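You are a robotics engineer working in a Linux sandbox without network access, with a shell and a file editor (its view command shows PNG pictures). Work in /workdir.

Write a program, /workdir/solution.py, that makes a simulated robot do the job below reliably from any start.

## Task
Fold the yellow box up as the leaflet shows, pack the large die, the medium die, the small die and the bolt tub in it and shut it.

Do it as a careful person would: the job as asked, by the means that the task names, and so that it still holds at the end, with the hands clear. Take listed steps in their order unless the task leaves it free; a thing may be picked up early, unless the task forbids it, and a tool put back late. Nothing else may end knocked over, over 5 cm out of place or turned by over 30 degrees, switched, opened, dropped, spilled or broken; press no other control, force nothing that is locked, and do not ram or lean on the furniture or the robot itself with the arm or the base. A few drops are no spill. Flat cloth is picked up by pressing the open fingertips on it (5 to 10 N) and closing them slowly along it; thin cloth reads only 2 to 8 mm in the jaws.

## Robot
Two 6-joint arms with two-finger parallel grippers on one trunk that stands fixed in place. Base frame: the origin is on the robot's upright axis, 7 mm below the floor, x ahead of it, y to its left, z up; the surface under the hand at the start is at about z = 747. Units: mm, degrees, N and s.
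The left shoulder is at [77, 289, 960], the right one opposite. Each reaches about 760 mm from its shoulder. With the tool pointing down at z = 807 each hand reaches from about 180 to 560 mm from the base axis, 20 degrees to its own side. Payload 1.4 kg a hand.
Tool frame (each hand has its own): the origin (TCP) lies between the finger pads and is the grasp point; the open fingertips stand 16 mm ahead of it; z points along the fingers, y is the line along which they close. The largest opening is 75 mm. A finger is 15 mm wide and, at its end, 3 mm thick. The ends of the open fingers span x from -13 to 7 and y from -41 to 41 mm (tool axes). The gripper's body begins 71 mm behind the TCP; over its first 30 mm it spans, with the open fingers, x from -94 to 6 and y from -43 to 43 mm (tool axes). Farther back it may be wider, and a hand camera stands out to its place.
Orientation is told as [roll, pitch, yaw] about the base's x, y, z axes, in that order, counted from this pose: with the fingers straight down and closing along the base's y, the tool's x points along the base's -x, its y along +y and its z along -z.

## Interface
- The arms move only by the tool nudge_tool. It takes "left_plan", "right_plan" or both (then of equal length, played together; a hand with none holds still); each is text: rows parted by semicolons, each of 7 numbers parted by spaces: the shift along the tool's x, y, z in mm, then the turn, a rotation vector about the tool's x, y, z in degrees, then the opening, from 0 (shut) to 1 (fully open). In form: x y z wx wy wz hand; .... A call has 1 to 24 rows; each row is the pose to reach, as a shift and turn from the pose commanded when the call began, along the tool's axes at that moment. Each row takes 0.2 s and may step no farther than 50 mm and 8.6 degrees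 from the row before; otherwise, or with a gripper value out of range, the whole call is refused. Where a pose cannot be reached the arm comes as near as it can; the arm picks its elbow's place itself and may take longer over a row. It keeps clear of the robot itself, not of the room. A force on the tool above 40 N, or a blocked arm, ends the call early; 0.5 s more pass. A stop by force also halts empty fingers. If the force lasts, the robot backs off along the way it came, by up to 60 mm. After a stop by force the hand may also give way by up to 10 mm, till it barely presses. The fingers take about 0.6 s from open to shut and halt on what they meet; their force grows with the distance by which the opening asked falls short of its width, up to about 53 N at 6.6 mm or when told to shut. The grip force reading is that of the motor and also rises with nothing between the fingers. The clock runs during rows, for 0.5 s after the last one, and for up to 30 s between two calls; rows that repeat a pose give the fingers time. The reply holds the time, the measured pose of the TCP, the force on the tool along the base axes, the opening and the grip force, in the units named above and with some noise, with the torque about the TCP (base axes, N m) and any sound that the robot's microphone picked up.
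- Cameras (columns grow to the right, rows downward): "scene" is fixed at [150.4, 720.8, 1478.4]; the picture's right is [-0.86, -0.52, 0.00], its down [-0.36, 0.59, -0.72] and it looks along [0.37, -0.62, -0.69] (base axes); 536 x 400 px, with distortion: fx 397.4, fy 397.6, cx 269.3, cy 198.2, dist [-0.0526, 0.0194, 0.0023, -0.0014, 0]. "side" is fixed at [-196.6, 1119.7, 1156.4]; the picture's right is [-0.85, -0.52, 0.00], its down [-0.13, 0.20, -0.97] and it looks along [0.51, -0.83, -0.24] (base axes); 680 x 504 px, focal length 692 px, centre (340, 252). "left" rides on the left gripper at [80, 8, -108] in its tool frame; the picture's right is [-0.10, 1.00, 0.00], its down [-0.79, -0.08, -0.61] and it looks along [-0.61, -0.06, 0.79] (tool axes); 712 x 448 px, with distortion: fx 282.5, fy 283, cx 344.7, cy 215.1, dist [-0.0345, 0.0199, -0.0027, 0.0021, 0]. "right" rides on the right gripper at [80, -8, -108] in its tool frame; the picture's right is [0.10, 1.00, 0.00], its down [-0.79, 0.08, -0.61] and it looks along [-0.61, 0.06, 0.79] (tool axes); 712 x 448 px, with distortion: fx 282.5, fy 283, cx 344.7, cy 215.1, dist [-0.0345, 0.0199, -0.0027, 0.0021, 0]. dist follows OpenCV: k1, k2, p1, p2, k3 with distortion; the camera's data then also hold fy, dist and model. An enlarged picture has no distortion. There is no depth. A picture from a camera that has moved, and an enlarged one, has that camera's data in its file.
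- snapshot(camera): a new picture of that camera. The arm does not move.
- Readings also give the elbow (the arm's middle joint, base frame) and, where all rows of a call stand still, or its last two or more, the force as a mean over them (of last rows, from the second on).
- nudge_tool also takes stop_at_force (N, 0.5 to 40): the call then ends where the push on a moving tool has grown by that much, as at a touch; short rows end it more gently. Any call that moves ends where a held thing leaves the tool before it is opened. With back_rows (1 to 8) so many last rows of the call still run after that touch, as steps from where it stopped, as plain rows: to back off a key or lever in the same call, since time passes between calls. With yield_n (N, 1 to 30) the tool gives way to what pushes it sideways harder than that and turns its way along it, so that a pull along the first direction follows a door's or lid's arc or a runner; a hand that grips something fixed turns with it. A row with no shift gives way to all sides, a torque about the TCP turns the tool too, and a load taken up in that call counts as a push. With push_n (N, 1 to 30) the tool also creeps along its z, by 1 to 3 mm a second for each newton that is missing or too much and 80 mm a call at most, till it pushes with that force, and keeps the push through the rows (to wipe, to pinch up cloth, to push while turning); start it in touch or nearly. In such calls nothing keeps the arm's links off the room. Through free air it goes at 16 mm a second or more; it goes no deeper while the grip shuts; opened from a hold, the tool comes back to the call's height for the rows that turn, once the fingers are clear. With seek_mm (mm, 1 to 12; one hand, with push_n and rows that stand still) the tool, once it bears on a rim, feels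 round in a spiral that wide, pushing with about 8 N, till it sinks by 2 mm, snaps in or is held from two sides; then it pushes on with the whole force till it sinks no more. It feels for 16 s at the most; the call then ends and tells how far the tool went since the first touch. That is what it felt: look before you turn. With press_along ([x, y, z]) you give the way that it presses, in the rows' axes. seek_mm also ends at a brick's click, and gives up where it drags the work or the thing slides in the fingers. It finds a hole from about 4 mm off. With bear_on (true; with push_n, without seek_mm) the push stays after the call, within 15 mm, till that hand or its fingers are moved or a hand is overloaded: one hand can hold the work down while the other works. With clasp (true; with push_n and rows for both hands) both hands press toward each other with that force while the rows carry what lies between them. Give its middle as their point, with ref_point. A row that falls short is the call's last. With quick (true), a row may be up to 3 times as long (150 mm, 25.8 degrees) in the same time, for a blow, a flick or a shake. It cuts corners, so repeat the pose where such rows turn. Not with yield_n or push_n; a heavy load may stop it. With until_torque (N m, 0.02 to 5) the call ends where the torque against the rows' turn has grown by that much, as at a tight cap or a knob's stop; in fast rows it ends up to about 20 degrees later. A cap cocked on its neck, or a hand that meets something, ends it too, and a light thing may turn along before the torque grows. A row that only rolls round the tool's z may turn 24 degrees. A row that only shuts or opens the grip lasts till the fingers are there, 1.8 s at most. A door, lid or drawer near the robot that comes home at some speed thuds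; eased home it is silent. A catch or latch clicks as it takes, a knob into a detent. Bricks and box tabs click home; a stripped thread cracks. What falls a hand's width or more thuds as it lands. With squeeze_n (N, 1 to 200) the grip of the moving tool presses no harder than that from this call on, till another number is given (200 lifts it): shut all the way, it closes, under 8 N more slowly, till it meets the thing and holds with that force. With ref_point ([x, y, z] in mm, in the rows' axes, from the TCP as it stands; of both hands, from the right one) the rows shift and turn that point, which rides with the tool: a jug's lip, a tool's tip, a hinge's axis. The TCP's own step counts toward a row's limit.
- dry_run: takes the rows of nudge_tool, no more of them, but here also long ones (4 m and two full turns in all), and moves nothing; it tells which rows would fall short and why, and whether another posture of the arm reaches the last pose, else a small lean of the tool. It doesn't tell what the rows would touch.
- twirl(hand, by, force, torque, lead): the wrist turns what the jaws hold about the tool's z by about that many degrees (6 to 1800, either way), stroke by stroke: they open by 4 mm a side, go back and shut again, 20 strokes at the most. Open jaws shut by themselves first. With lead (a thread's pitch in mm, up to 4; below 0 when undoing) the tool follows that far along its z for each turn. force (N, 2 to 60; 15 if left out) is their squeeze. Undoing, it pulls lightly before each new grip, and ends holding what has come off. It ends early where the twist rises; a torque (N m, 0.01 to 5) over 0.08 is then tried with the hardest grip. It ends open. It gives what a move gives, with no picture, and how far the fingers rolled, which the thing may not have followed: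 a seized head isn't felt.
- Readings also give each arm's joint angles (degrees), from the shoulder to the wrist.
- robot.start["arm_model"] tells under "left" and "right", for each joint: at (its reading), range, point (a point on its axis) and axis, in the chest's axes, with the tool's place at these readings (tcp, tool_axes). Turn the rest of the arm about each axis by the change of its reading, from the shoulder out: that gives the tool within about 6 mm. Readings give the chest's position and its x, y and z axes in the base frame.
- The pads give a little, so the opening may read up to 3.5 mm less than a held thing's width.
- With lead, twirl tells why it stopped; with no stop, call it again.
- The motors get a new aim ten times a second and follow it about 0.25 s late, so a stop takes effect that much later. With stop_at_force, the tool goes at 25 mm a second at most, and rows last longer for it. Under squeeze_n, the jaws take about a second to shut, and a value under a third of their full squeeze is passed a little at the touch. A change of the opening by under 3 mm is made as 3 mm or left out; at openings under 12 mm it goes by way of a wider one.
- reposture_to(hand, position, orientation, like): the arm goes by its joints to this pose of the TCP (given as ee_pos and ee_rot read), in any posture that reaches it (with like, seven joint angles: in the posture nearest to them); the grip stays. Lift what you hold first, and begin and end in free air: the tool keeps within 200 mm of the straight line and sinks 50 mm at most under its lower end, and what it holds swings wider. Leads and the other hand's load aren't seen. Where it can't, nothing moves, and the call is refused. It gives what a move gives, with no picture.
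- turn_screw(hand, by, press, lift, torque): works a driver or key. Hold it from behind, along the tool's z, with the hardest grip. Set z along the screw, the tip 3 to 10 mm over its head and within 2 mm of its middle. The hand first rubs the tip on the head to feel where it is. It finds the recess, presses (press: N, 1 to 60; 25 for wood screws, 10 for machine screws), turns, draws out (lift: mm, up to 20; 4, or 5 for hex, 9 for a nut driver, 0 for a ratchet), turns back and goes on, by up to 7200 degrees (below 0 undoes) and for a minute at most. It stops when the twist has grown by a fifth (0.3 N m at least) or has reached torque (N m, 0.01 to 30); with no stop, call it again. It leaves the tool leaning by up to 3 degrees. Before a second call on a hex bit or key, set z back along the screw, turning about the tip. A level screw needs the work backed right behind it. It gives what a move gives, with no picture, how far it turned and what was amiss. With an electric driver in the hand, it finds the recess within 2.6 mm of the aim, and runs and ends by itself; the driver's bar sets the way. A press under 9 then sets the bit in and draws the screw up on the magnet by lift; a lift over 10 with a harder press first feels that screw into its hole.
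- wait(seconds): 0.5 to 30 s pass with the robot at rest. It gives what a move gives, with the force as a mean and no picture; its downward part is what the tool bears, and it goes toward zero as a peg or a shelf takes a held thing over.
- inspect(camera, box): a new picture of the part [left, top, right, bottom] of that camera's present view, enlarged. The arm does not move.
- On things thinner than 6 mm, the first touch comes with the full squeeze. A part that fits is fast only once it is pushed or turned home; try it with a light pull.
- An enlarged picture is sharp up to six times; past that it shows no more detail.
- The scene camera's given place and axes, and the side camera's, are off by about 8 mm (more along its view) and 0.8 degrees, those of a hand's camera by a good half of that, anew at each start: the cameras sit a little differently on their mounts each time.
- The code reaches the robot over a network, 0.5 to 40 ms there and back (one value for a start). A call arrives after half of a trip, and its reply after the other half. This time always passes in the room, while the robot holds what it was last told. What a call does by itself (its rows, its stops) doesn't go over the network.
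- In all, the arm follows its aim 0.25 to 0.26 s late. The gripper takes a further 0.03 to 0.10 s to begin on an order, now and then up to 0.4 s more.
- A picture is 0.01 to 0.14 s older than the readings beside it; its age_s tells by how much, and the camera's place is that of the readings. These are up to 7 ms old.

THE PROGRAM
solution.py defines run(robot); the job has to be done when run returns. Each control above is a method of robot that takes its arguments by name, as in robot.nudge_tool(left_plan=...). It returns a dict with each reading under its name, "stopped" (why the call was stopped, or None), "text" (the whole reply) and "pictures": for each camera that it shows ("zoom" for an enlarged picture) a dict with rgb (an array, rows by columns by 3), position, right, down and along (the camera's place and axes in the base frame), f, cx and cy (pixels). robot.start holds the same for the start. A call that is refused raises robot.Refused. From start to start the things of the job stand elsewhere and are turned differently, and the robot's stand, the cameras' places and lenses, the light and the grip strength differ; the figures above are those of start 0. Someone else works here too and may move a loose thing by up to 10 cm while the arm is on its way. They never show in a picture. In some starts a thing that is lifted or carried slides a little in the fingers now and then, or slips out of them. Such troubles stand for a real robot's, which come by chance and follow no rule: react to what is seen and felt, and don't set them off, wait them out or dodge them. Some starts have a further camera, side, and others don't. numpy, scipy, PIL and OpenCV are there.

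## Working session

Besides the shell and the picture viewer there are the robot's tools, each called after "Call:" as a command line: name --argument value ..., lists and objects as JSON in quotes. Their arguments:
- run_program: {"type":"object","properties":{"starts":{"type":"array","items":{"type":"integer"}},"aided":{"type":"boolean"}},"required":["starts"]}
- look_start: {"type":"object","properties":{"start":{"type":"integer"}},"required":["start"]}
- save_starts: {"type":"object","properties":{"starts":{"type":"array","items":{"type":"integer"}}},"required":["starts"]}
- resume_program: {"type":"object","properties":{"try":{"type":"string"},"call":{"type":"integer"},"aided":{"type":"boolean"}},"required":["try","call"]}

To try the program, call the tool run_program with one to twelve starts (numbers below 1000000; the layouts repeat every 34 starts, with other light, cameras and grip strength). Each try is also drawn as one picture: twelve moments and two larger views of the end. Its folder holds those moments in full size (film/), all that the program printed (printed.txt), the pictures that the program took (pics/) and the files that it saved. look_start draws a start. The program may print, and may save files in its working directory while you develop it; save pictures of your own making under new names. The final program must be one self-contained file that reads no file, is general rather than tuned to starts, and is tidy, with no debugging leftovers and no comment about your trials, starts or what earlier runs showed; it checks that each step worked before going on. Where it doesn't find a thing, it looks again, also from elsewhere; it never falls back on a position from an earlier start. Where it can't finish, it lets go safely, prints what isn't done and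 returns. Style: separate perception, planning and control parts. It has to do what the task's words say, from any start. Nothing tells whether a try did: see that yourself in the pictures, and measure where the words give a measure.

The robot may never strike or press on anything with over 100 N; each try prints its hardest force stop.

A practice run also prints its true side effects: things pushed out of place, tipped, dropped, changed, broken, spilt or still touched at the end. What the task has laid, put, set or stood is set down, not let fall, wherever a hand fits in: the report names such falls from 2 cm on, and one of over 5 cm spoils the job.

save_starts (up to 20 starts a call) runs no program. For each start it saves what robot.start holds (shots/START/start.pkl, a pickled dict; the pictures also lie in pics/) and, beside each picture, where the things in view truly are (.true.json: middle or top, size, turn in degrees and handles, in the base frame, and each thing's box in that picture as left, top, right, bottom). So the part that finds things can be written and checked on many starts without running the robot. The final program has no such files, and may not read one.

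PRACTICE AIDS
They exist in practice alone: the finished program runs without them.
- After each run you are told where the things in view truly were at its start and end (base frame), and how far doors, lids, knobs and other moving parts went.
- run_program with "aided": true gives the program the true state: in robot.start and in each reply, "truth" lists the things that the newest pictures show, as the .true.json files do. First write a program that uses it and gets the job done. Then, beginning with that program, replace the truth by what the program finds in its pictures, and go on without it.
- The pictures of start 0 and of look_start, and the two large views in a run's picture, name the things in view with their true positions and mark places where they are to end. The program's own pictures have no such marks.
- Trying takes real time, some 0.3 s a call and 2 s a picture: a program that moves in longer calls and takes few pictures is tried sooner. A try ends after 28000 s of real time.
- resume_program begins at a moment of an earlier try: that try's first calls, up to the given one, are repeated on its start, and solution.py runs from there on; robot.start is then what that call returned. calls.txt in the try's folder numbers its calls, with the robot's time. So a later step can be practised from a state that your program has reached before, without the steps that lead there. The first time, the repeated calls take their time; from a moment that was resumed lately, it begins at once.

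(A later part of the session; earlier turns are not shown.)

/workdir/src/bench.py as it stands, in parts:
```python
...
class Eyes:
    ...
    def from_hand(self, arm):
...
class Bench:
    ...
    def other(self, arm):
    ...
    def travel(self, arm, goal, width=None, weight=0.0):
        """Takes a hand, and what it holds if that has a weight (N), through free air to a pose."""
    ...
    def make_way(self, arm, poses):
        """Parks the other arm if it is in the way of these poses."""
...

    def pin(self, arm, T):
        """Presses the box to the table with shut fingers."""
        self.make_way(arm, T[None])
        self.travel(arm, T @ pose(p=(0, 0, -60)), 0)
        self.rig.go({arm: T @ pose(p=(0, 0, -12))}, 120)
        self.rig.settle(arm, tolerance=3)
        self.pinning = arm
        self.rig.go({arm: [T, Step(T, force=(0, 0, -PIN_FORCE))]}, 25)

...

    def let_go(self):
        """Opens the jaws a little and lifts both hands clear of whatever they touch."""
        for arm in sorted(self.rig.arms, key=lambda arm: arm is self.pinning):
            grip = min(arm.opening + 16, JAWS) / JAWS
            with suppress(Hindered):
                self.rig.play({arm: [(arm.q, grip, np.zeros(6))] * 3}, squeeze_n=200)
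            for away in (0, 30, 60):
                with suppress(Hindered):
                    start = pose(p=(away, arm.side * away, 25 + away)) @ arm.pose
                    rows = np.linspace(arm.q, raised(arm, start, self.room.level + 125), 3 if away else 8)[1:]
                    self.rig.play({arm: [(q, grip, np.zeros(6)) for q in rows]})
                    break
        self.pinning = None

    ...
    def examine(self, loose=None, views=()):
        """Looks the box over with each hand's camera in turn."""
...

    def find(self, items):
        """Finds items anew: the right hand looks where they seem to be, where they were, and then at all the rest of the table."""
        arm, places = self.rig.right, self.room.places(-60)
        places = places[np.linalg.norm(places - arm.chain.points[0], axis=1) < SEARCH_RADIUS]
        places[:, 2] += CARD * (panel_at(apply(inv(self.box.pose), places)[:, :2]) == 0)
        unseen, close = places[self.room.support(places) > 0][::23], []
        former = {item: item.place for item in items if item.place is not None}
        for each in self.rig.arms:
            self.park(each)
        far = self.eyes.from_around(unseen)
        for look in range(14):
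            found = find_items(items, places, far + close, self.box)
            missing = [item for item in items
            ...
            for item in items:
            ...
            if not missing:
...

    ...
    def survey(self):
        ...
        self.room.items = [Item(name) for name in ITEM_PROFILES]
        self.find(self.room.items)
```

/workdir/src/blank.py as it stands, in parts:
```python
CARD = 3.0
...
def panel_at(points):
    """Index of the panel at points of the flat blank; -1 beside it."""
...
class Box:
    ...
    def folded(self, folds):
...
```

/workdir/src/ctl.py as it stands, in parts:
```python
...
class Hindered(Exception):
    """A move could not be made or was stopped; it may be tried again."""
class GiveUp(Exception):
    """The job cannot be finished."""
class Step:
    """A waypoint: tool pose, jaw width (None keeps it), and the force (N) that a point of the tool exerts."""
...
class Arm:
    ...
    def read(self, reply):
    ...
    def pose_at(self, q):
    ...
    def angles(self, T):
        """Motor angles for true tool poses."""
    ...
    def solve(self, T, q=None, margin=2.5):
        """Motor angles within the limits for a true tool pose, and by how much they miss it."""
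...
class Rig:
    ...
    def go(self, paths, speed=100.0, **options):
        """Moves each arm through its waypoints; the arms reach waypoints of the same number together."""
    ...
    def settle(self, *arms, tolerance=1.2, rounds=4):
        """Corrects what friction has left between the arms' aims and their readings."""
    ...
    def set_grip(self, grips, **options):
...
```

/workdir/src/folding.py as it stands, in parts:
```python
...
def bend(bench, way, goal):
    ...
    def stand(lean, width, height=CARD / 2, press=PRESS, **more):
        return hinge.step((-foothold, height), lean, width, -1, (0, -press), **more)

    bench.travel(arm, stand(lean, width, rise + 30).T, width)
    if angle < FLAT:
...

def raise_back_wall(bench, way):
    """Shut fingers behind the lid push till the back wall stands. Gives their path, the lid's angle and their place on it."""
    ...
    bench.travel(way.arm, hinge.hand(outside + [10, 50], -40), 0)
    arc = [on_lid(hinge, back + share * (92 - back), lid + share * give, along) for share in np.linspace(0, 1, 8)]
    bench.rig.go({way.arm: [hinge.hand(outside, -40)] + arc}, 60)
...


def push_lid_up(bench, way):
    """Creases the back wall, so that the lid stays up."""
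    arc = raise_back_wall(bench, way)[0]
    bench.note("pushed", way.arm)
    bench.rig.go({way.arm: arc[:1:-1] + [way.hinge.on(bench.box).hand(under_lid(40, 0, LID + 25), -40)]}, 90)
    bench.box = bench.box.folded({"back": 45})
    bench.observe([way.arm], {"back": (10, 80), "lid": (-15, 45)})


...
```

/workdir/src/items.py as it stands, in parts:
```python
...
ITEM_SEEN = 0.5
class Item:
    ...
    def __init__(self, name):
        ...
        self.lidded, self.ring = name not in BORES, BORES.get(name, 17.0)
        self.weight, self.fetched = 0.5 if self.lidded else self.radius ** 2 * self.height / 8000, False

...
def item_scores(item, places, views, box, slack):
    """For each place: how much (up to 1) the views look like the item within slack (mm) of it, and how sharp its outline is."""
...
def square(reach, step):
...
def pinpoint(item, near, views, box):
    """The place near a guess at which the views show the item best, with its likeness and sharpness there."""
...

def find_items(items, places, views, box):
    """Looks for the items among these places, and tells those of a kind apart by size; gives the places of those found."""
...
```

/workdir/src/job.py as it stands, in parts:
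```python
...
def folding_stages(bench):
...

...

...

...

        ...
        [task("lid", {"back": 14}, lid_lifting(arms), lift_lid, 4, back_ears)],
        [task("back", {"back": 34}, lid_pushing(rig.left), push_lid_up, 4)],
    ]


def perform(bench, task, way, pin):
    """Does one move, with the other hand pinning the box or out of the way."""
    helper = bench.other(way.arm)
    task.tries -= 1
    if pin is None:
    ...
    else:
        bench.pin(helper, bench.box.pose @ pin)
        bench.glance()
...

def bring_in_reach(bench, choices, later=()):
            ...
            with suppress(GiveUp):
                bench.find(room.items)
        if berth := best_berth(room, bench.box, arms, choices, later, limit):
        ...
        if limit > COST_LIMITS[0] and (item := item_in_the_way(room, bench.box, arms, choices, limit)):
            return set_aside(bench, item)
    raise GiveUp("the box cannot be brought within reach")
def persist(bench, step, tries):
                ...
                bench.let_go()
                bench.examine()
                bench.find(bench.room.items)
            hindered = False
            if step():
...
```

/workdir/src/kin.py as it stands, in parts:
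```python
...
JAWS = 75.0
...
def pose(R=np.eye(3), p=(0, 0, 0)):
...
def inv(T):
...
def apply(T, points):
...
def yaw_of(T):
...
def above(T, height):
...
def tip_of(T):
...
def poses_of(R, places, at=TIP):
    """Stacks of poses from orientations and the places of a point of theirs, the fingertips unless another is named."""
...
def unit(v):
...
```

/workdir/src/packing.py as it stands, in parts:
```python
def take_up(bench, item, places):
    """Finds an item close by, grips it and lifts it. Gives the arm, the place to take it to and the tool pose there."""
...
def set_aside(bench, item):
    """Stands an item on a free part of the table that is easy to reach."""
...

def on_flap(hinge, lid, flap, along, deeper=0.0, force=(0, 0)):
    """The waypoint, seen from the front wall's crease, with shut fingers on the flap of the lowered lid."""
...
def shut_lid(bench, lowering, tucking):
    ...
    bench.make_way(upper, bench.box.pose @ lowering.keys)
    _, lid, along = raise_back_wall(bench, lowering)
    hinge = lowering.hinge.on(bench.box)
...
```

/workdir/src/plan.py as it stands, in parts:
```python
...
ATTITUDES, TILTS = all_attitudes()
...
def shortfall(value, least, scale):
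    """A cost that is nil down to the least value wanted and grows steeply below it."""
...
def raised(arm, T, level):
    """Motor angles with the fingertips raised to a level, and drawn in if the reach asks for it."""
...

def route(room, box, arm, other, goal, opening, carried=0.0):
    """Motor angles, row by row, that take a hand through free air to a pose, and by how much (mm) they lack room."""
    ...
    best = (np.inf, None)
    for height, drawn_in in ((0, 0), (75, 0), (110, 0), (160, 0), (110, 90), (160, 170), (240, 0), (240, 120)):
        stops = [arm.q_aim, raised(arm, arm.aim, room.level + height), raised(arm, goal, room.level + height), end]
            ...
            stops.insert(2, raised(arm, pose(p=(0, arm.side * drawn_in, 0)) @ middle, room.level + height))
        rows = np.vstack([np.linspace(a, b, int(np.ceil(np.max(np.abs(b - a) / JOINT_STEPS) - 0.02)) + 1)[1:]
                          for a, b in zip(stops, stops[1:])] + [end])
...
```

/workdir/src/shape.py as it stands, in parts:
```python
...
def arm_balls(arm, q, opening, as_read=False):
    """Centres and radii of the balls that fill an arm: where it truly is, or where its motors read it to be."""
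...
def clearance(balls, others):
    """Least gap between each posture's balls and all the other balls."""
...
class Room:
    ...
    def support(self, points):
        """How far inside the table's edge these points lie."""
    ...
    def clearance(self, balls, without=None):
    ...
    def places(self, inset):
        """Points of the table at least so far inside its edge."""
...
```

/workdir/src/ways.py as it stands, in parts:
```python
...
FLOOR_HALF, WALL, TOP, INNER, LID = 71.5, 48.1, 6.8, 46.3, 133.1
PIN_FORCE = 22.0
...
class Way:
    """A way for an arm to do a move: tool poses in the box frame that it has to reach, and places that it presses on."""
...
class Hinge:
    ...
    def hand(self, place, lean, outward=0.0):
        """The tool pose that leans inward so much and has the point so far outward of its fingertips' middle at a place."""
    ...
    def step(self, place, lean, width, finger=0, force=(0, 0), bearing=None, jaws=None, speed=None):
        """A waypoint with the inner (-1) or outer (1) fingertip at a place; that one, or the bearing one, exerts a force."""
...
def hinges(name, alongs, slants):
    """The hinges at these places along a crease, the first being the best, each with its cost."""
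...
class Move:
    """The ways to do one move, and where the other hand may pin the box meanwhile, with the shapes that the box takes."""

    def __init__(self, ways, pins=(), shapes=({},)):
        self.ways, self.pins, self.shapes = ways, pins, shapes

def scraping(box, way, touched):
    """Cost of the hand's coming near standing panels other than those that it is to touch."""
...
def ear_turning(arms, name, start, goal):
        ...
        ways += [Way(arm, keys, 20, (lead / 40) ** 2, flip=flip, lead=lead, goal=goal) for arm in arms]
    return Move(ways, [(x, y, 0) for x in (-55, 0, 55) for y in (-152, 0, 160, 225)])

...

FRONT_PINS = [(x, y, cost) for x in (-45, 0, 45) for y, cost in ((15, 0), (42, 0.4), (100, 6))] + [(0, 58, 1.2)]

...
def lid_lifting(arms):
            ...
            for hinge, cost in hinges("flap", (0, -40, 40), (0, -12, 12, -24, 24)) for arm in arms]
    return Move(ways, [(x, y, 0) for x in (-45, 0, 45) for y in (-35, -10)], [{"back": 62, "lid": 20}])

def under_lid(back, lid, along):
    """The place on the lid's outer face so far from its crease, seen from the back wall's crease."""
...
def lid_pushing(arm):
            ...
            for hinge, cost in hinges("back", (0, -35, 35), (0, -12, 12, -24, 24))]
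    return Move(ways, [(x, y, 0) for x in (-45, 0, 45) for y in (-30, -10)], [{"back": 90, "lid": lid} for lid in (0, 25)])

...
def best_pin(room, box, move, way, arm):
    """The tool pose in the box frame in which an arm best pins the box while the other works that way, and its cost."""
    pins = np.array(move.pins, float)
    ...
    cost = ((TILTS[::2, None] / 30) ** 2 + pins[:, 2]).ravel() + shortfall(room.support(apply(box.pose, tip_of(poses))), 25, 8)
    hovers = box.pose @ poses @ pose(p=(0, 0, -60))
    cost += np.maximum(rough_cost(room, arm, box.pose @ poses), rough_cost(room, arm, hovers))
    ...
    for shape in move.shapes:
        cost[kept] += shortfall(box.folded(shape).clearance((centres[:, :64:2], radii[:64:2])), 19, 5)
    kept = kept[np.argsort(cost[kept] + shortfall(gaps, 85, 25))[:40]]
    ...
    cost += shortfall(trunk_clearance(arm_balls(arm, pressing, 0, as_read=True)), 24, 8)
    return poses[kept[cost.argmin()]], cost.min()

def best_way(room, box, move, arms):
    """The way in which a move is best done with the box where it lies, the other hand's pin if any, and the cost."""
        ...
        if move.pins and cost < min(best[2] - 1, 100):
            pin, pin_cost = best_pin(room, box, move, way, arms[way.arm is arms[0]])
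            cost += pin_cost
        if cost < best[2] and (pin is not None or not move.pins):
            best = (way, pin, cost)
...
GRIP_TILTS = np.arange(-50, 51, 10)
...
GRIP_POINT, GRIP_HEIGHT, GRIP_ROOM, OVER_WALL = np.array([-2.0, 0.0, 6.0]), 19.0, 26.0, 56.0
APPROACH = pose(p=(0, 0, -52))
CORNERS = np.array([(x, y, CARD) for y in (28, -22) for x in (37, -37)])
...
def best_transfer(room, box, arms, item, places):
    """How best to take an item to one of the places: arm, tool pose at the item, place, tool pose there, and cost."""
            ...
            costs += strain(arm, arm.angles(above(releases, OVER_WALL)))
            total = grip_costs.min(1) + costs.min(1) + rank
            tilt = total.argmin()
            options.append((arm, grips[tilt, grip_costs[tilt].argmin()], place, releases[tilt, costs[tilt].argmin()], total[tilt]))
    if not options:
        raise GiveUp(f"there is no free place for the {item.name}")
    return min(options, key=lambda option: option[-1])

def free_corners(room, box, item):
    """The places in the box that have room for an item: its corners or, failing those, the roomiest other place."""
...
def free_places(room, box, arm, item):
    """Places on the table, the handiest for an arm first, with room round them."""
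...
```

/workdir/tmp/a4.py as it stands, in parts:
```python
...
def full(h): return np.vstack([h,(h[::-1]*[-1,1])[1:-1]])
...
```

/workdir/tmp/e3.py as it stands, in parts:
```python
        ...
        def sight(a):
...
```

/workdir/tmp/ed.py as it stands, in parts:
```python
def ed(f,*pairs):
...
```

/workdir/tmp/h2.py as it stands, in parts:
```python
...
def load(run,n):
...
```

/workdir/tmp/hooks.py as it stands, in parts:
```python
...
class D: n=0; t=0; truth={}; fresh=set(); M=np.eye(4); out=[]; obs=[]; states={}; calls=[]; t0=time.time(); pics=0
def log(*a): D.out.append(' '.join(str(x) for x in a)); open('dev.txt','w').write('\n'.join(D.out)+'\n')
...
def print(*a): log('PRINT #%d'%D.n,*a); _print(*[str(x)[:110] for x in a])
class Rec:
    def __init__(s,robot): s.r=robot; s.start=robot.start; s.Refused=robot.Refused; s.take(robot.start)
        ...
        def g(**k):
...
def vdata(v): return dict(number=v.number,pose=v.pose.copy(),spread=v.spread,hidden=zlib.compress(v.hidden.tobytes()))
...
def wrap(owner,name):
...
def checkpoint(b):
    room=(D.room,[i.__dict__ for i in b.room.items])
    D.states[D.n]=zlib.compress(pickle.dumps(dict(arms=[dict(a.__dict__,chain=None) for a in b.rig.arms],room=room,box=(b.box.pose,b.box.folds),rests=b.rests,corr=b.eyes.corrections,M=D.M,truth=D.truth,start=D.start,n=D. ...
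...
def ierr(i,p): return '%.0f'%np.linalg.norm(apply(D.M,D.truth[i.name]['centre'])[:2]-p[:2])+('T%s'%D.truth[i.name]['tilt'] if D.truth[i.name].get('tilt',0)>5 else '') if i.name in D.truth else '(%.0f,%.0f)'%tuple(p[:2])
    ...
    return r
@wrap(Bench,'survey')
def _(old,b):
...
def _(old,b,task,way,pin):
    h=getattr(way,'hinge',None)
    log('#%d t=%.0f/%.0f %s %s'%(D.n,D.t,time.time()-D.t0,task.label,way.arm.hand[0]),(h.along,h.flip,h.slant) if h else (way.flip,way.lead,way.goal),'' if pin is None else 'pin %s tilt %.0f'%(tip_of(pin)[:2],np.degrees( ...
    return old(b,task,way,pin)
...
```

```bash
cd /workdir && cat tmp/ed.py && cat > tmp/e.py <<'E'
exec(open('tmp/ed.py').read())
ed('items',"self.weight, self.fetched = 0.5 if self.lidded else self.radius ** 2 * self.height / 8000, False",
"""self.weight = 0.5 if self.lidded else self.radius ** 2 * self.height / 8000
        self.fetched, self.failures = False, Counter()""",
"def find_items(",'''def sight(item, view, box):
    """Where a hand's camera sees an item, and its likeness there. Its size tells the range, whatever the hand's true height."""
    place = pinpoint(item, pinpoint(item, item.place, [view], box)[0], [view], box)[0]
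    away = unit(place + [0, 0, item.height / 2] - view.pose[:3, 3])
    offsets = (square(2, 0.5) + np.arange(-16, 17, 2)[:, None, None] * away).reshape(-1, 3)
    likeness, sharpness = item_scores(item, place + offsets, [view], box, 2.5)
    best = (0.3 * likeness + sharpness - (offsets[:, 2] / 16) ** 2).argmax()
    return place + offsets[best], likeness[best]


def find_items(''')
ed('ways',"clearance((centres[:, :64:2], radii[:64:2])), 19, 5)","clearance((centres[:, :68:2], radii[:68:2])), 16, 6)",
"[{\"back\": 90, \"lid\": lid} for lid in (0, 25)]","[{\"back\": 91, \"lid\": lid} for lid in (5, 28)]",
"total = grip_costs.min(1) + costs.min(1) + rank\n","total = grip_costs.min(1) + costs.min(1) + rank + [3 * item.failures[arm, tilt] for tilt in GRIP_TILTS]\n",
"""    \"\"\"How best to take an item to one of the places: arm, tool pose at the item, place, tool pose there, and cost.\"\"\"""",
"""    \"\"\"The best way to take an item to one of the places; its keys are the tool poses at the item and at the place.\"\"\"""",
"""            options.append((arm, grips[tilt, grip_costs[tilt].argmin()], place, releases[tilt, costs[tilt].argmin()], total[tilt]))""",
"""            keys = grips[tilt, grip_costs[tilt].argmin()], releases[tilt, costs[tilt].argmin()]
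            options.append(Way(arm, keys, min(2 * item.radius + GRIP_ROOM, JAWS), total[tilt], place=place, tilt=GRIP_TILTS[tilt]))""",
"""        raise GiveUp(f"there is no free place for the {item.name}")
    return min(options, key=lambda option: option[-1])""","""        raise GiveUp(f"there is no free place for the {item.name}")
    return min(options, key=lambda way: way.cost)""")
ed('packing',("def take_up","def on_flap"),'''def take_up(bench, item, way):
    """Finds an item close by, grips it and lifts it."""
    rig, arm, grip = bench.rig, way.arm, way.keys[0]
    bench.make_way(arm, way.keys)
    bench.travel(arm, grip @ APPROACH, way.opening)
    rig.settle(arm, tolerance=3)
    seen_at, likeness = sight(item, bench.eyes.from_hand(arm), bench.box)
    if likeness < ITEM_SEEN or np.linalg.norm(seen_at - item.place) > 22:
        raise Hindered(f"the {item.name} is not where it was")
    grip = pose(p=seen_at - item.place) @ grip
    rig.go({arm: [grip @ APPROACH, grip @ pose(p=(0, 0, -10))]}, 60)
    rig.settle(arm, tolerance=2)
    rig.go({arm: grip}, 40)
    rig.set_grip({arm: 0}, squeeze_n=25 if item.lidded else 45)
    check_hold(arm, item)
    item.place = None
    rig.go({arm: Step(arm.pose_at(raised(arm, grip, bench.room.level + 50)), force=(0, 0, item.weight))}, 80)
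    check_hold(arm, item)


def check_hold(arm, item):
    if arm.opening < item.radius or arm.squeeze < 10:
        raise Hindered(f"the {item.name} is not in the hand")


def set_down(bench, item, way):
    """Carries the held item to its place, stands it there and looks whether it does stand."""
    rig, arm, release = bench.rig, way.arm, way.keys[1]
    bench.travel(arm, above(release, OVER_WALL), weight=item.weight)
    rig.settle(arm, tolerance=2)
    check_hold(arm, item)
    rig.go({arm: [Step(above(release, 8), force=(0, 0, item.weight)), Step(release, force=(0, 0, -3), speed=15)]}, 50)
    check_hold(arm, item)
    rig.go({arm: [Step(release, arm.opening + 12)] * 3 + [above(release, OVER_WALL)]}, 70, squeeze_n=200)
    rig.set_grip({arm: 1})
    item.place, likeness, _ = pinpoint(item, way.place, [bench.eyes.from_hand(arm)], bench.box)
    if likeness < ITEM_SEEN:
        bench.find()


def transfer(bench, item, way):
    if way.cost > OUT_OF_REACH:
        raise GiveUp(f"the {item.name} is out of reach")
    try:
        take_up(bench, item, way)
        set_down(bench, item, way)
    except Hindered:
        item.failures[way.arm, way.tilt] += 1
        raise


def way_aside(bench, item):
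    """The way to stand an item on a free part of the table that is easy to reach."""
    return best_transfer(bench.room, bench.box, bench.rig.arms, item, free_places(bench.room, bench.box, bench.rig.right, item))


def is_packed(box, item):
    return panel_at(apply(inv(box.pose), item.place[None])[:, :2])[0] == 0


def pack(bench, item):
    """Puts an item into a free corner of the box; one that stands too far off is first brought nearer."""
    way = best_transfer(bench.room, bench.box, bench.rig.arms, item, free_corners(bench.room, bench.box, item))
    if way.cost > 12 and not item.fetched and (aside := way_aside(bench, item)).cost < way.cost - 6:
        way, item.fetched = aside, True
    transfer(bench, item, way)


''')
ed('ways',"APPROACH = pose(p=(0, 0, -52))","APPROACH, OUT_OF_REACH = pose(p=(0, 0, -52)), 450.0")
ed('job',"bench.find(room.items)","bench.find()","return set_aside(bench, item)","return transfer(bench, item, way_aside(bench, item))",
"""                bench.examine()
                bench.find(bench.room.items)""","""                bench.examine()
                bench.find()""","""        bench.find(bench.room.items)
    bench.glance""","""        bench.find()
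    bench.glance""")
ed('bench',"def find(self, items):","def find(self):",'"""Finds items anew: the right hand looks where they seem to be, where they were, and then at all the rest of the table."""',
'"""Finds the items anew: the right hand looks where they seem to be, where they were, and then at the rest of the table."""',
"arm, places = self.rig.right, self.room.places(-60)","arm, items, places = self.rig.right, self.room.items, self.room.places(-60)","self.find(self.room.items)","self.find()")
ed('plan',("    for height, drawn_in in ((0, 0)","        rows = np.vstack([np.linspace(a, b"),"""    for stops in detours(room, arm, goal, end):
""","def route(",'''def detours(room, arm, goal, end):
    """Lists of postures by which to go to a goal, the most direct first: over the top, swinging drawn in, or round the trunk."""
    for height in (0, 75, 110, 160, 240):
        first, last = (raised(arm, T, room.level + height) for T in (arm.aim, goal))
        yield [arm.q_aim, first, last, end]
        if height > 100:
            middle = arm.pose_at((first + last) / 2)
            rounds = [raised(arm, pose(p=(0, arm.side * aside, 0)) @ middle, room.level + height) for aside in (90, 170)]
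            for via in [np.r_[last[0], first[1:]], np.r_[first[0], last[1:]], *rounds]:
                yield [arm.q_aim, first, via, last, end]


def route(''')
ed('folding',"""        return hinge.step((-foothold, height), lean, width, -1, (0, -press), **more)

    bench.travel""","""        \"\"\"The waypoint with the inner fingertip at its foothold; the hand leans less where its reach is short.\"\"\"
        steps = [hinge.step((-foothold, height), lean * share, width, -1, (0, -press), **more) for share in np.linspace(1, 0.6, 7)]
        return min(steps, key=lambda step: max(arm.solve(step.T)[1], 2))

    bench.travel""")
E
python tmp/e.py && head -16 src/kin.py && cat tmp/c7.py && grep -n "def panel_at" -A12 src/*.py
```

```text
def ed(f,*pairs):
    p=f if '/' in f else f'/workdir/src/{f}.py'; s=open(p).read()
    for a,b in zip(pairs[::2],pairs[1::2]):
        if isinstance(a,tuple):
            i=s.index(a[0]); j=s.index(a[1],i) if a[1] else len(s); s=s[:i]+b+s[j:]
        else:
            assert s.count(a)==1,(f,a,s.count(a)); s=s.replace(a,b)
    open(p,'w').write(s)
import re
from contextlib import suppress
from copy import copy
from functools import partial
from itertools import product

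import cv2
import numpy as np
from scipy.ndimage import distance_transform_edt
from scipy.optimize import linear_sum_assignment
from scipy.spatial import cKDTree
from scipy.spatial.transform import Rotation

TOOL_DOWN = np.diag([-1.0, 1.0, -1.0])
JOINTS = [0, 1, 3, 4, 5, 6]
TIP = np.array([0.0, 0.0, 16.0])
"""c7.py first step: offline plan of the whole job per layout"""
exec(open('/workdir/tmp/w.py').read())
END=dict(near_side=[20,62,82],far_side=[20,62,82],near_wing=[20,62,97],far_wing=[20,62,97],flap=[20,56])
for s in (range(int(sys.argv[1]),34,2) if len(sys.argv)==2 else map(int,sys.argv[2:])):
    rig,room,box=world(s); b=Bench(rig.robot); b.rig,b.room,b.box=rig,room,box; log=[]; t=time.time()
    def relocate(b,w,T): b.box=b.box.moved(T); log.append('>%s(%d,%d,%d)'%(w.arm.hand[0],*T[:2,3],round(yaw_of(T))))
    def transfer(b,i,P): r=best_transfer(b.room,b.box,b.rig.arms,i,P); i.place=r[2]; log.append(('' if is_packed(b.box,i) else '~')+'%s%.0f'%(i.name[0],r[-1]))
    def perform(b,task,way,pin):
        n=task.label; c=best_start(b.room,b.box,task.plans(b.box.folds),rig.arms)[2]; task.tries-=1
        if c>7: log.append('%s=%.0f'%(n,c))
        b.box=b.box.folded({n:next(v for v in END[n] if v>b.box.folds[n])} if n in END else {n:springs_back_to(way.goal)} if 'ear' in n else dict(front=dict(front=44),roll=dict(front=90,top=90,inner=90,near_side=90,far_side=90),lid=dict(back=21),back=dict(back=45))[n])
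    b.examine=b.glance=b.find=lambda *a:None
    try:
        S=folding_stages(b)
        for k,st in enumerate(S):
            if not persist(b,partial(fold_next,b,st,sum(S[k+1:],[])),24): log.append('LOOP')
        persist(b,partial(pack_next,b),26)
    except GiveUp as e: log.append('FAIL '+st[0].label+' '+str(e))
    print(s,*[x for k,x in enumerate(log) if x not in log[k-1:k] or k==0],flush=True)
src/blank.py:61:def panel_at(points):
src/blank.py-62-    """Index of the panel at points of the flat blank; -1 beside it."""
src/blank.py-63-    cells = np.clip(np.rint((points + [150, 190]) * 2), 0, [599, 999]).astype(int)
src/blank.py-64-    return PANEL_MAP[cells[..., 1], cells[..., 0]].astype(int) - 1
src/blank.py-65-
src/blank.py-66-
src/blank.py-67-def rims(step=3.5):
src/blank.py-68-    """Points along the panels' rims: their panel, the panel beyond them, their place and their outward normal."""
src/blank.py-69-    outlines = list(enumerate(np.array(panel[3]) for panel in PANELS.values())) + [(0, np.array(slot)) for slot in SLOTS]
src/blank.py-70-    found = []
src/blank.py-71-    for k, (index, outline) in enumerate(outlines):
src/blank.py-72-        for a, b in zip(outline, np.roll(outline, -1, 0)):
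src/blank.py-73-            length = np.linalg.norm(b - a)
```

```bash
cd /workdir && sed -i 's/^import re$/import re\nfrom collections import Counter/' src/kin.py && python - <<'E'
exec(open('tmp/ed.py').read())
ed('/workdir/tmp/c7.py',("    def transfer(b,i,P)","    def perform"),"""    def transfer(b,i,w):
        i.place=w.place; log.append(('' if is_packed(b.box,i) else '~')+'%s%s%.0f'%(i.name[0],w.arm.hand[0].upper(),w.cost))
""")
ed('/workdir/tmp/hooks.py',"[i.__dict__ for i in b.room.items]","[dict(place=i.place) for i in b.room.items]",
"@wrap(Bench,'survey')","""@wrap(None,'sight')
def _(old,i,view,box):
    D.finding=True; r=old(i,view,box); D.finding=False
    D.obs.append(dict(n=D.n,items=[i.name],near=i.place,views=[vdata(view)],pose=box.pose,folds=box.folds,truth=deepcopy(D.truth)))
    log('   spot#%d %s shift %s like %.2f err'%(D.n,i.name,r[0]-i.place,r[1]),ierr(i,r[0])); return r
@wrap(None,'transfer')
def _(old,b,i,w): log('   move#%d %s %s (%.0f,%.0f)>(%.0f,%.0f) tilt %d cost %.0f'%(D.n,i.name[0],w.arm.hand[0].upper(),*i.place[:2],*w.place[:2],w.tilt,w.cost)); return old(b,i,w)
@wrap(Bench,'survey')""")
E
cat > tmp/a.py <<'E'
exec(open('/workdir/tmp/h2.py').read())
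for run,m in (('130_start48',673),('130_start52',727),('130_start40',725),('130_start61',620),('130_start37',866)):
    d=pickle.load(open(f'runs/{run}/dev.pkl','rb')); n=max(k for k in d['states'] if k<=m)
    b,d=load(run,n); w,p,c=best_way(b.room,b.box,lid_pushing(b.rig.left),b.rig.arms); a=b.rig.right
    print(run,b.box.pose[:2,3],round(yaw_of(b.box.pose)),round(c,1),tip_of(p),p[:3,[0,2]].T.round(2).tolist(),b.box.folded({'back':91,'lid':25}).clearance(arm_balls(a,a.angles(b.box.pose@p),0)).round())
E
python tmp/a.py
```

```text
130_start48 [418.7 132.7] 1 49.0 [ 45.  -30.    5.6] [[-0.5, -0.75, -0.43], [0.0, 0.5, -0.87]] -8.0
130_start52 [371.3 -38.6] 0 37.0 [ 45. -30.   6.] [[0.43, -0.75, -0.5], [-0.25, 0.43, -0.87]] -3.0
130_start40 [386.5   3.1] 20 20.1 [ 45.  -10.    4.5] [[-0.97, 0.06, -0.25], [0.25, 0.43, -0.87]] 1.0
130_start61 [396. 141.] 11 52.3 [ 45.  -10.    6.3] [[-0.5, -0.66, -0.56], [0.0, 0.64, -0.77]] -10.0
130_start37 [491.   21.5] 40 11.2 [-45.  -10.    4.5] [[-0.97, 0.06, -0.25], [0.25, 0.43, -0.87]] 1.0
```

```bash
cd /workdir && cat > tmp/e.py <<'E'
exec(open('tmp/ed.py').read())
ed('ways',"def __init__(self, ways, pins=(), shapes=({},)):","def __init__(self, ways, pins=None, shapes=({},)):",
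"def scraping(",'''def pins_at(places):
    """All tool poses, with their costs, that put shut fingers on the flat card at one of these places (x, y, cost)."""
    places = np.array(places, float)
    tips = np.c_[places[:, :2], np.full(len(places), CARD)] + np.abs(ATTITUDES[::2, None, 2, :1]) * [0, 0, 6]
    return Way(None, poses_of(ATTITUDES[::2, None], tips).reshape(-1, 4, 4), 0, ((TILTS[::2, None] / 30) ** 2 + places[:, 2]).ravel())


def pins_on_front_wall():
    """The tool poses, with their costs, in which the jaws hold the box down by its front wall."""
    found = hinges("front", (0, -20, 20, -40, 40), (0, -10, 10, -20, 20, -30, 30))
    return Way(None, [hinge.hand((-TOP / 2, 26), 0) for hinge, _ in found], 35, np.array([cost / 2 for _, cost in found]))


def scraping(''',
"Move(ways, [(x, y, 0) for x in (-55, 0, 55) for y in (-152, 0, 160, 225)])","Move(ways, pins_at([(x, y, 0) for x in (-55, 0, 55) for y in (-152, 0, 160, 225)]))",
"FRONT_PINS = [(x, y, cost) for x in (-45, 0, 45) for y, cost in ((15, 0), (42, 0.4), (100, 6))] + [(0, 58, 1.2)]","FRONT_PINS = pins_at([(x, y, cost) for x in (-45, 0, 45) for y, cost in ((15, 0), (42, 0.4), (100, 6))] + [(0, 58, 1.2)])",
"[(x, y, 0) for x in (-45, 0, 45) for y in (-35, -10)]","pins_at([(x, y, 0) for x in (-45, 0, 45) for y in (-35, -10)])",
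"[(x, y, 0) for x in (-45, 0, 45) for y in (-30, -10)]","pins_on_front_wall()",
('    """The tool pose in the box frame in which an arm best pins',"    hovers ="),'''    """The way in which an arm best pins the box while the other works that way."""
    poses = move.pins.keys
    q = arm.angles(box.pose @ poses)
    cost = move.pins.cost + shortfall(room.support(apply(box.pose, tip_of(poses))), 25, 8)
''',"    return poses[kept[cost.argmin()]], cost.min()","    return Way(arm, [poses[kept[cost.argmin()]]], move.pins.opening, cost.min())",
"""            pin, pin_cost = best_pin(room, box, move, way, arms[way.arm is arms[0]])
            cost += pin_cost
        if cost < best[2] and (pin is not None or not move.pins):""","""            pin = best_pin(room, box, move, way, arms[way.arm is arms[0]])
            cost += pin.cost
        if cost < best[2] and (pin or not move.pins):""")
ed('job',"    helper = bench.other(way.arm)\n","","bench.pin(helper, bench.box.pose @ pin)","bench.pin(pin)")
ed('bench',("    def pin(self","    def let_go"),'''    def pin(self, way):
        """Presses the box to the table: with shut fingers on the flat card, or with the jaws round a wall."""
        arm, T = way.arm, self.box.pose @ way.keys[0]
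        self.make_way(arm, T[None])
        self.travel(arm, T @ pose(p=(0, 0, -60)), way.opening)
        self.rig.go({arm: T @ pose(p=(0, 0, -max(12, way.opening)))}, 120)
        self.rig.settle(arm, tolerance=3)
        self.pinning = way
        if way.opening:
            self.rig.go({arm: T}, 60)
            self.rig.set_grip({arm: 0}, squeeze_n=28)
        self.rig.go({arm: [T, Step(T, force=(0, 0, -PIN_FORCE))]}, 25)

    def unpin(self):
        if self.pinning:
            arm, opening, self.pinning = self.pinning.arm, self.pinning.opening, None
            release = [Step(arm.aim, opening)] * 3 if opening else []
            self.rig.go({arm: [arm.aim, *release, above(arm.aim, 8), above(arm.aim, 8) @ pose(p=(0, 0, -60))]}, 120)

''',"key=lambda arm: arm is self.pinning)","key=lambda arm: bool(self.pinning) and arm is self.pinning.arm)")
ed('/workdir/tmp/hooks.py',"(tip_of(pin)[:2],np.degrees(np.arccos(-pin[2,2])))","(tip_of(pin.keys[0])[:2],np.degrees(np.arccos(min(1,-pin.keys[0][2,2]))))")
ed('/workdir/tmp/a.py',"; a=b.rig.right","; a=b.rig.right; print(round(p.cost,1),end=' '); p=p.keys[0]")
E
python tmp/e.py && python tmp/a.py; cat tmp/mk.py | cut -c1-250
```

```text
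96.1 130_start48 [418.7 132.7] 1 96.8 [ 20.  -68.1  28.5] [[-0.98, 0.0, -0.17], [0.17, 0.0, -0.98]] -2.0
121.4 130_start52 [371.3 -38.6] 0 122.4 [  0.  -68.1  28.5] [[-0.98, 0.0, 0.17], [-0.17, 0.0, -0.98]] -1.0
114.7 130_start40 [386.5   3.1] 20 115.1 [  0.  -68.1  28.5] [[-0.98, 0.0, -0.17], [0.17, 0.0, -0.98]] -0.0
91.1 130_start61 [396. 141.] 11 91.1 [-20.  -68.1  28.5] [[-0.98, 0.0, -0.17], [0.17, 0.0, -0.98]] -2.0
111.6 130_start37 [491.   21.5] 40 113.1 [ 40.  -68.1  30.5] [[-0.87, 0.0, -0.5], [0.5, 0.0, -0.87]] -2.0
"""mk.py [final] [run=NNN call=N] [STOP=label CHEAT=0 NOTES=0] [extra=file]: builds solution.py from src (+ dev hooks)."""
import sys,pickle,base64,glob,os
os.chdir('/workdir'); o=dict(a.split('=') for a in sys.argv[1:] if '=' in a)
s='\n\n'.join(open(f'src/{p}.py').read() for p in open('src/ORDER').read().split())
if 'final' not in sys.argv:
    blob=None
    if 'at' in o:
        blob={}
        for x in o['at'].split(','):
            r,n=x.split(':'); d=pickle.load(open(f'runs/{r}/dev.pkl','rb'))
            import zlib; P=pickle.loads(zlib.decompress(d['states'][int(n)]))['start']['pictures']
            blob[([c[2]['t'] for c in d['calls'] if c[0]<=int(n) and 't' in c[2]]+[0])[-1 if int(n)<d['calls'][0][0] else -2],tuple(float(sum(p['position'])) for p in P.values())]=base64.b64encode(d['states'][int(n)])
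    s+='\n\nBLOB=%r\nSTOP=%r\nCHEAT=%s\nNOTES=%s\n'%(blob,o.get('STOP'),o.get('CHEAT',1),o.get('NOTES',1))+open('tmp/hooks.py').read()
    if 'extra' in o: s+=open('tmp/'+o['extra']).read()
compile(s,'s','exec'); open('solution.py','w').write(s); print(len(s.splitlines()),'lines')
```

```bash
cd /workdir && cat > tmp/e.py <<'E'
exec(open('tmp/ed.py').read())
ed('ways',("def pins_on_front_wall","def scraping("),"","pins_on_front_wall(), [{\"back\": 91, \"lid\": lid} for lid in (5, 28)]",
"pins_at([(x, y, 0) for x in (-45, 0, 45) for y in (-35, -22, -10)]), [{\"back\": 84, \"lid\": lid} for lid in (0, 25)]",
"radii[:68:2])), 16, 6)","radii[:68:2])), 19, 6)")
ed('bench',("    def pin(self","    def let_go"),'''    def pin(self, way):
        """Presses the box to the table with shut fingers."""
        arm, T = way.arm, self.box.pose @ way.keys[0]
        self.make_way(arm, T[None])
        self.travel(arm, T @ pose(p=(0, 0, -60)), 0)
        self.rig.go({arm: T @ pose(p=(0, 0, -12))}, 120)
        self.rig.settle(arm, tolerance=3)
        self.pinning = arm
        self.rig.go({arm: [T, Step(T, force=(0, 0, -PIN_FORCE))]}, 25)

    def unpin(self):
        if self.pinning:
            arm, self.pinning = self.pinning, None
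            self.rig.go({arm: [arm.aim, above(arm.aim, 8), above(arm.aim, 8) @ pose(p=(0, 0, -60))]}, 120)

''',"key=lambda arm: bool(self.pinning) and arm is self.pinning.arm)","key=lambda arm: arm is self.pinning)")
ed('ways',"move.pins.opening, cost.min())","0, cost.min())")
ed('folding',"def raise_back_wall(bench, way):","def raise_back_wall(bench, way, goal):","(92 - back)","(goal - back)","arc = raise_back_wall(bench, way)[0]","arc = raise_back_wall(bench, way, 85)[0]",
'bench.box.folded({"back": 45})','bench.box.folded({"back": 35, "lid": 7})',"under_lid(40, 0, LID + 25)","under_lid(35, 0, LID + 25)")
ed('packing',"raise_back_wall(bench, lowering)","raise_back_wall(bench, lowering, 92)")
ed('job','{"back": 34}','{"back": 28}')
ed('/workdir/tmp/a.py',"'back':91","'back':84")
E
python tmp/e.py && python tmp/a.py; python tmp/mk.py at=130_start37:984 CHEAT=0 NOTES=1
```

```text
31.3 130_start48 [418.7 132.7] 1 32.3 [ 45.  -10.    6.9] [[-0.38, -0.66, -0.64], [0.32, 0.56, -0.77]] 7.0
24.2 130_start52 [371.3 -38.6] 0 25.2 [  0. -10.   3.] [[-1.0, 0.0, -0.0], [0.0, 0.34, -0.94]] 1.0
4.2 130_start40 [386.5   3.1] 20 4.7 [  0. -10.   3.] [[-1.0, 0.0, -0.0], [0.0, 0.34, -0.94]] 3.0
18.4 130_start61 [396. 141.] 11 20.1 [ 45.  -10.    6.9] [[-0.38, -0.66, -0.64], [0.32, 0.56, -0.77]] 9.0
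4.7 130_start37 [491.   21.5] 40 6.2 [-45.  -10.    5.6] [[-0.9, 0.06, -0.43], [0.43, 0.25, -0.87]] 9.0
2578 lines
```

```bash
cd /workdir && cat >> tmp/a.py <<'E'
    c,rad=arm_balls(a,a.angles(b.box.pose@p),0); B=b.box.folded({'back':84,'lid':25}); g=np.array([B.clearance((c[i:i+1],rad[i:i+1])) for i in range(len(c))])
    print('   ',[(int(i),int(g[i]),apply(inv(B.pose),c[i]).round().tolist()) for i in np.argsort(g)[:3]])
E
python tmp/a.py; grep -n "def clearance" -A8 src/shape.py
```

```text
31.3 130_start48 [418.7 132.7] 1 32.3 [ 45.  -10.    6.9] [[-0.38, -0.66, -0.64], [0.32, 0.56, -0.77]] 7.0
    [(16, 7, [35.0, -52.0, 63.0]), (21, 9, [63.0, -4.0, 110.0]), (11, 12, [36.0, -44.0, 50.0])]
24.2 130_start52 [371.3 -38.6] 0 25.2 [  0. -10.   3.] [[-1.0, 0.0, -0.0], [0.0, 0.34, -0.94]] 1.0
    [(21, 0, [80.0, -44.0, 61.0]), (64, 6, [81.0, -53.0, 179.0]), (43, 8, [80.0, -21.0, 69.0])]
4.2 130_start40 [386.5   3.1] 20 4.7 [  0. -10.   3.] [[-1.0, 0.0, -0.0], [0.0, 0.34, -0.94]] 3.0
    [(21, 2, [80.0, -44.0, 62.0]), (43, 10, [80.0, -22.0, 70.0]), (20, 12, [66.0, -44.0, 62.0])]
18.4 130_start61 [396. 141.] 11 20.1 [ 45.  -10.    6.9] [[-0.38, -0.66, -0.64], [0.32, 0.56, -0.77]] 9.0
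    [(16, 9, [34.0, -49.0, 64.0]), (44, 13, [71.0, -17.0, 129.0]), (21, 13, [62.0, -1.0, 110.0])]
4.7 130_start37 [491.   21.5] 40 6.2 [-45.  -10.    5.6] [[-0.9, 0.06, -0.43], [0.43, 0.25, -0.87]] 9.0
    [(55, 8, [-75.0, -3.0, 91.0]), (53, 11, [-72.0, -57.0, 77.0]), (64, 12, [-44.0, -63.0, 198.0])]
35:def clearance(balls, others):
36-    """Least gap between each posture's balls and all the other balls."""
37-    (a, ra), (b, rb) = balls, others
38-    b, rb = b.reshape(-1, 3).astype(np.float32), np.broadcast_to(rb, b.shape[:-1]).ravel().astype(np.float32)
39-    a = a.astype(np.float32)
40-    squared = (a * a).sum(-1)[..., None] - 2 * a @ b.T + (b * b).sum(-1)
41-    return ((np.sqrt(np.abs(squared)) - rb).min(-1) - ra).min(-1)
42-
43-
--
80:    def clearance(self, balls, without=None):
81-        return (self.distance(balls[0], without) - balls[1]).min(-1)
82-
83-    def places(self, inset):
84-        """Points of the table at least so far inside its edge."""
85-        cells = self.CELLS[(self.inset > inset) & (self.CELLS[..., 0] > TRUNK_FRONT + 20)]
86-        return np.c_[cells, np.full(len(cells), self.level)]
```

Call:
resume_program --try "130_start37" --call 984 --aided true

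```text
start 37: the program ran to its end; ended at 1986 s after 57 calls; force stops 0; side effects: none; picture: runs/131_start37/film.png
truly, at the start (base frame, mm): yellow box middle [302.0, 69.0, 733.0], turned 28.0 degrees; large die middle [486.0, -206.0, 748.0], turned 104.0 degrees; yellow box inside top [301.0, 70.0, 735.0], turned 28.0 degrees; medium die middle [428.0, -128.0, 747.0], turned 1.0 degrees; small die middle [556.0, 46.0, 746.0], turned 58.0 degrees; bolt tub middle [567.0, -61.0, 747.0], turned -37.0 degrees; yellow box left side middle [204.0, 17.0, 733.0], turned to -0.0 degrees (shut 90.0, open 0.0); yellow box back wall middle [257.0, 153.0, 733.0], turned to -0.0 degrees (shut 90.0, open 0.0); yellow box left back ear middle [160.0, 101.0, 733.0], turned to 0.0 degrees (shut 90.0, open 0.0); yellow box front wall middle [347.0, -16.0, 733.0], turned to -0.0 degrees (shut 90.0, open 0.0); yellow box left front ear middle [250.0, -69.0, 733.0], turned to -0.0 degrees (shut 90.0, open 0.0); yellow box wall top middle [360.0, -40.0, 733.0], turned to -0.0 degrees (shut 90.0, open 0.0); yellow box right side middle [400.0, 121.0, 733.0], turned to 0.0 degrees (shut 90.0, open 0.0); yellow box right back ear middle [354.0, 205.0, 733.0], turned to 0.0 degrees (shut 90.0, open 0.0); yellow box lid middle [214.0, 233.0, 733.0], turned to -0.0 degrees (shut 90.0, open 0.0); yellow box inner wall middle [373.0, -64.0, 733.0], turned to 0.0 degrees (shut 90.0, open 0.0)
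truly, at the end (base frame, mm): yellow box middle [383.0, -28.0, 733.0], turned 21.0 degrees; large die middle [337.0, -14.0, 751.0], turned 55.0 degrees; yellow box inside top [382.0, -27.0, 735.0], turned 21.0 degrees; medium die middle [403.0, 11.0, 750.0], turned -28.0 degrees; small die middle [421.0, -40.0, 749.0], turned -121.0 degrees; bolt tub middle [354.0, -63.0, 750.0], turned 53.0 degrees; caddy middle [-22.0, 472.0, 745.0], turned -43.0 degrees; yellow box left front ear middle [353.0, -113.0, 758.0], turned to 89.6 degrees (shut 90.0, open 0.0); die box leaflet middle [551.0, 284.0, 865.0], turned -48.0 degrees; caddy leaflet middle [114.0, 747.0, 865.0], turned -43.0 degrees; yellow box wall top middle [407.0, -92.0, 781.0], turned to 92.3 degrees (shut 90.0, open 0.0); yellow box left side middle [302.0, -59.0, 758.0], turned to 89.7 degrees (shut 90.0, open 0.0); yellow box front wall middle [408.0, -95.0, 758.0], turned to 89.4 degrees (shut 90.0, open 0.0); yellow box left lid wing middle [305.0, -53.0, 760.0], turned to 92.8 degrees (shut 90.0, open 0.0); yellow box inner wall middle [406.0, -89.0, 757.0], turned to 86.9 degrees (shut 90.0, open 0.0); yellow box lid flap middle [404.0, -85.0, 755.0], turned to 84.6 degrees (shut 90.0, open 0.0)
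truly, parts that move: yellow box left side turns from 90 (shut) to 0 (open) degrees: -0 at the start, -0 to 145.5 on the way, 89.7 at the end; yellow box back wall turns from 90 (shut) to 0 (open) degrees: -0 at the start, -1.5 to 90.7 on the way, 87.8 at the end; yellow box left back ear turns from 90 (shut) to 0 (open) degrees: 0 at the start, -19.5 to 164.8 on the way, 91.5 at the end; yellow box front wall turns from 90 (shut) to 0 (open) degrees: -0 at the start, -8.9 to 91.1 on the way, 89.4 at the end; yellow box left front ear turns from 90 (shut) to 0 (open) degrees: -0 at the start, -19.3 to 163.5 on the way, 89.6 at the end; yellow box wall top turns from 90 (shut) to 0 (open) degrees: -0 at the start, -0 to 96.8 on the way, 92.3 at the end; yellow box right side turns from 90 (shut) to 0 (open) degrees: 0 at the start, 0 to 147.5 on the way, 89.7 at the end; yellow box right back ear turns from 90 (shut) to 0 (open) degrees: 0 at the start, -28.2 to 163.9 on the way, 91.3 at the end
The box is folded, packed and shut.
```

```bash
cd /workdir && python tmp/lg.py 131
```

```text
== 131_start37   [#986 top=92(seen 21) inner=87(seen 127)]
#986 t=1885 shut - 65 [#999 top=92(seen 21) inner=87(seen 127)]
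   tucked#1002 tip [ -0.2 -47.6  69.6] dev [-0.2 -2.9 -2.6] op 0.0 top=92 inner=87 back=85 lid=75 flap=96
   lowered#1004 tip [  0.3 -16.3  56.7] dev [ 0.3  3.8 -9.7] op 0.0 top=92 inner=87 lid=91 flap=88
   home#1007 tip [ -0.2 -18.8  46.5] dev [-0.2  8.1  0.1] op 0.0 top=92 inner=87 lid=92 flap=88 88,87 [#1014 ag0.69 moved 10/0 top=92(seen 22) inner=87(seen 128) lid=95(seen 87)]
#1014 t=1933 shut - 77 [#1024 ag0.60 moved 43/0 top=92(seen 22) inner=87(seen 128) lid=95(seen 77) flap=84(seen 53)]
   tucked#1027 tip [ -3.9 -39.2  52.2] dev [-3.9  7.5 -3.3] op 0.0 front=89 top=92 inner=87 lid=95 flap=84
   lowered#1029 tip [-3.1 -9.2 49.9] dev [ -3.1  11.  -16.5] op 0.0 front=89 top=92 inner=87 lid=95 flap=84
   home#1032 tip [ -2.2 -14.9  46.8] dev [-2.2 11.9  0.4] op 0.0 front=89 top=92 inner=87 back=91 lid=92 flap=88 88,88 [#1039 top=92(seen 22) inner=87(seen 129) lid=95(seen 88) nbe=92(seen 85)]
PRINT #1039 The box is folded, packed and shut.
END #1041 t=1986 wall 1809
```

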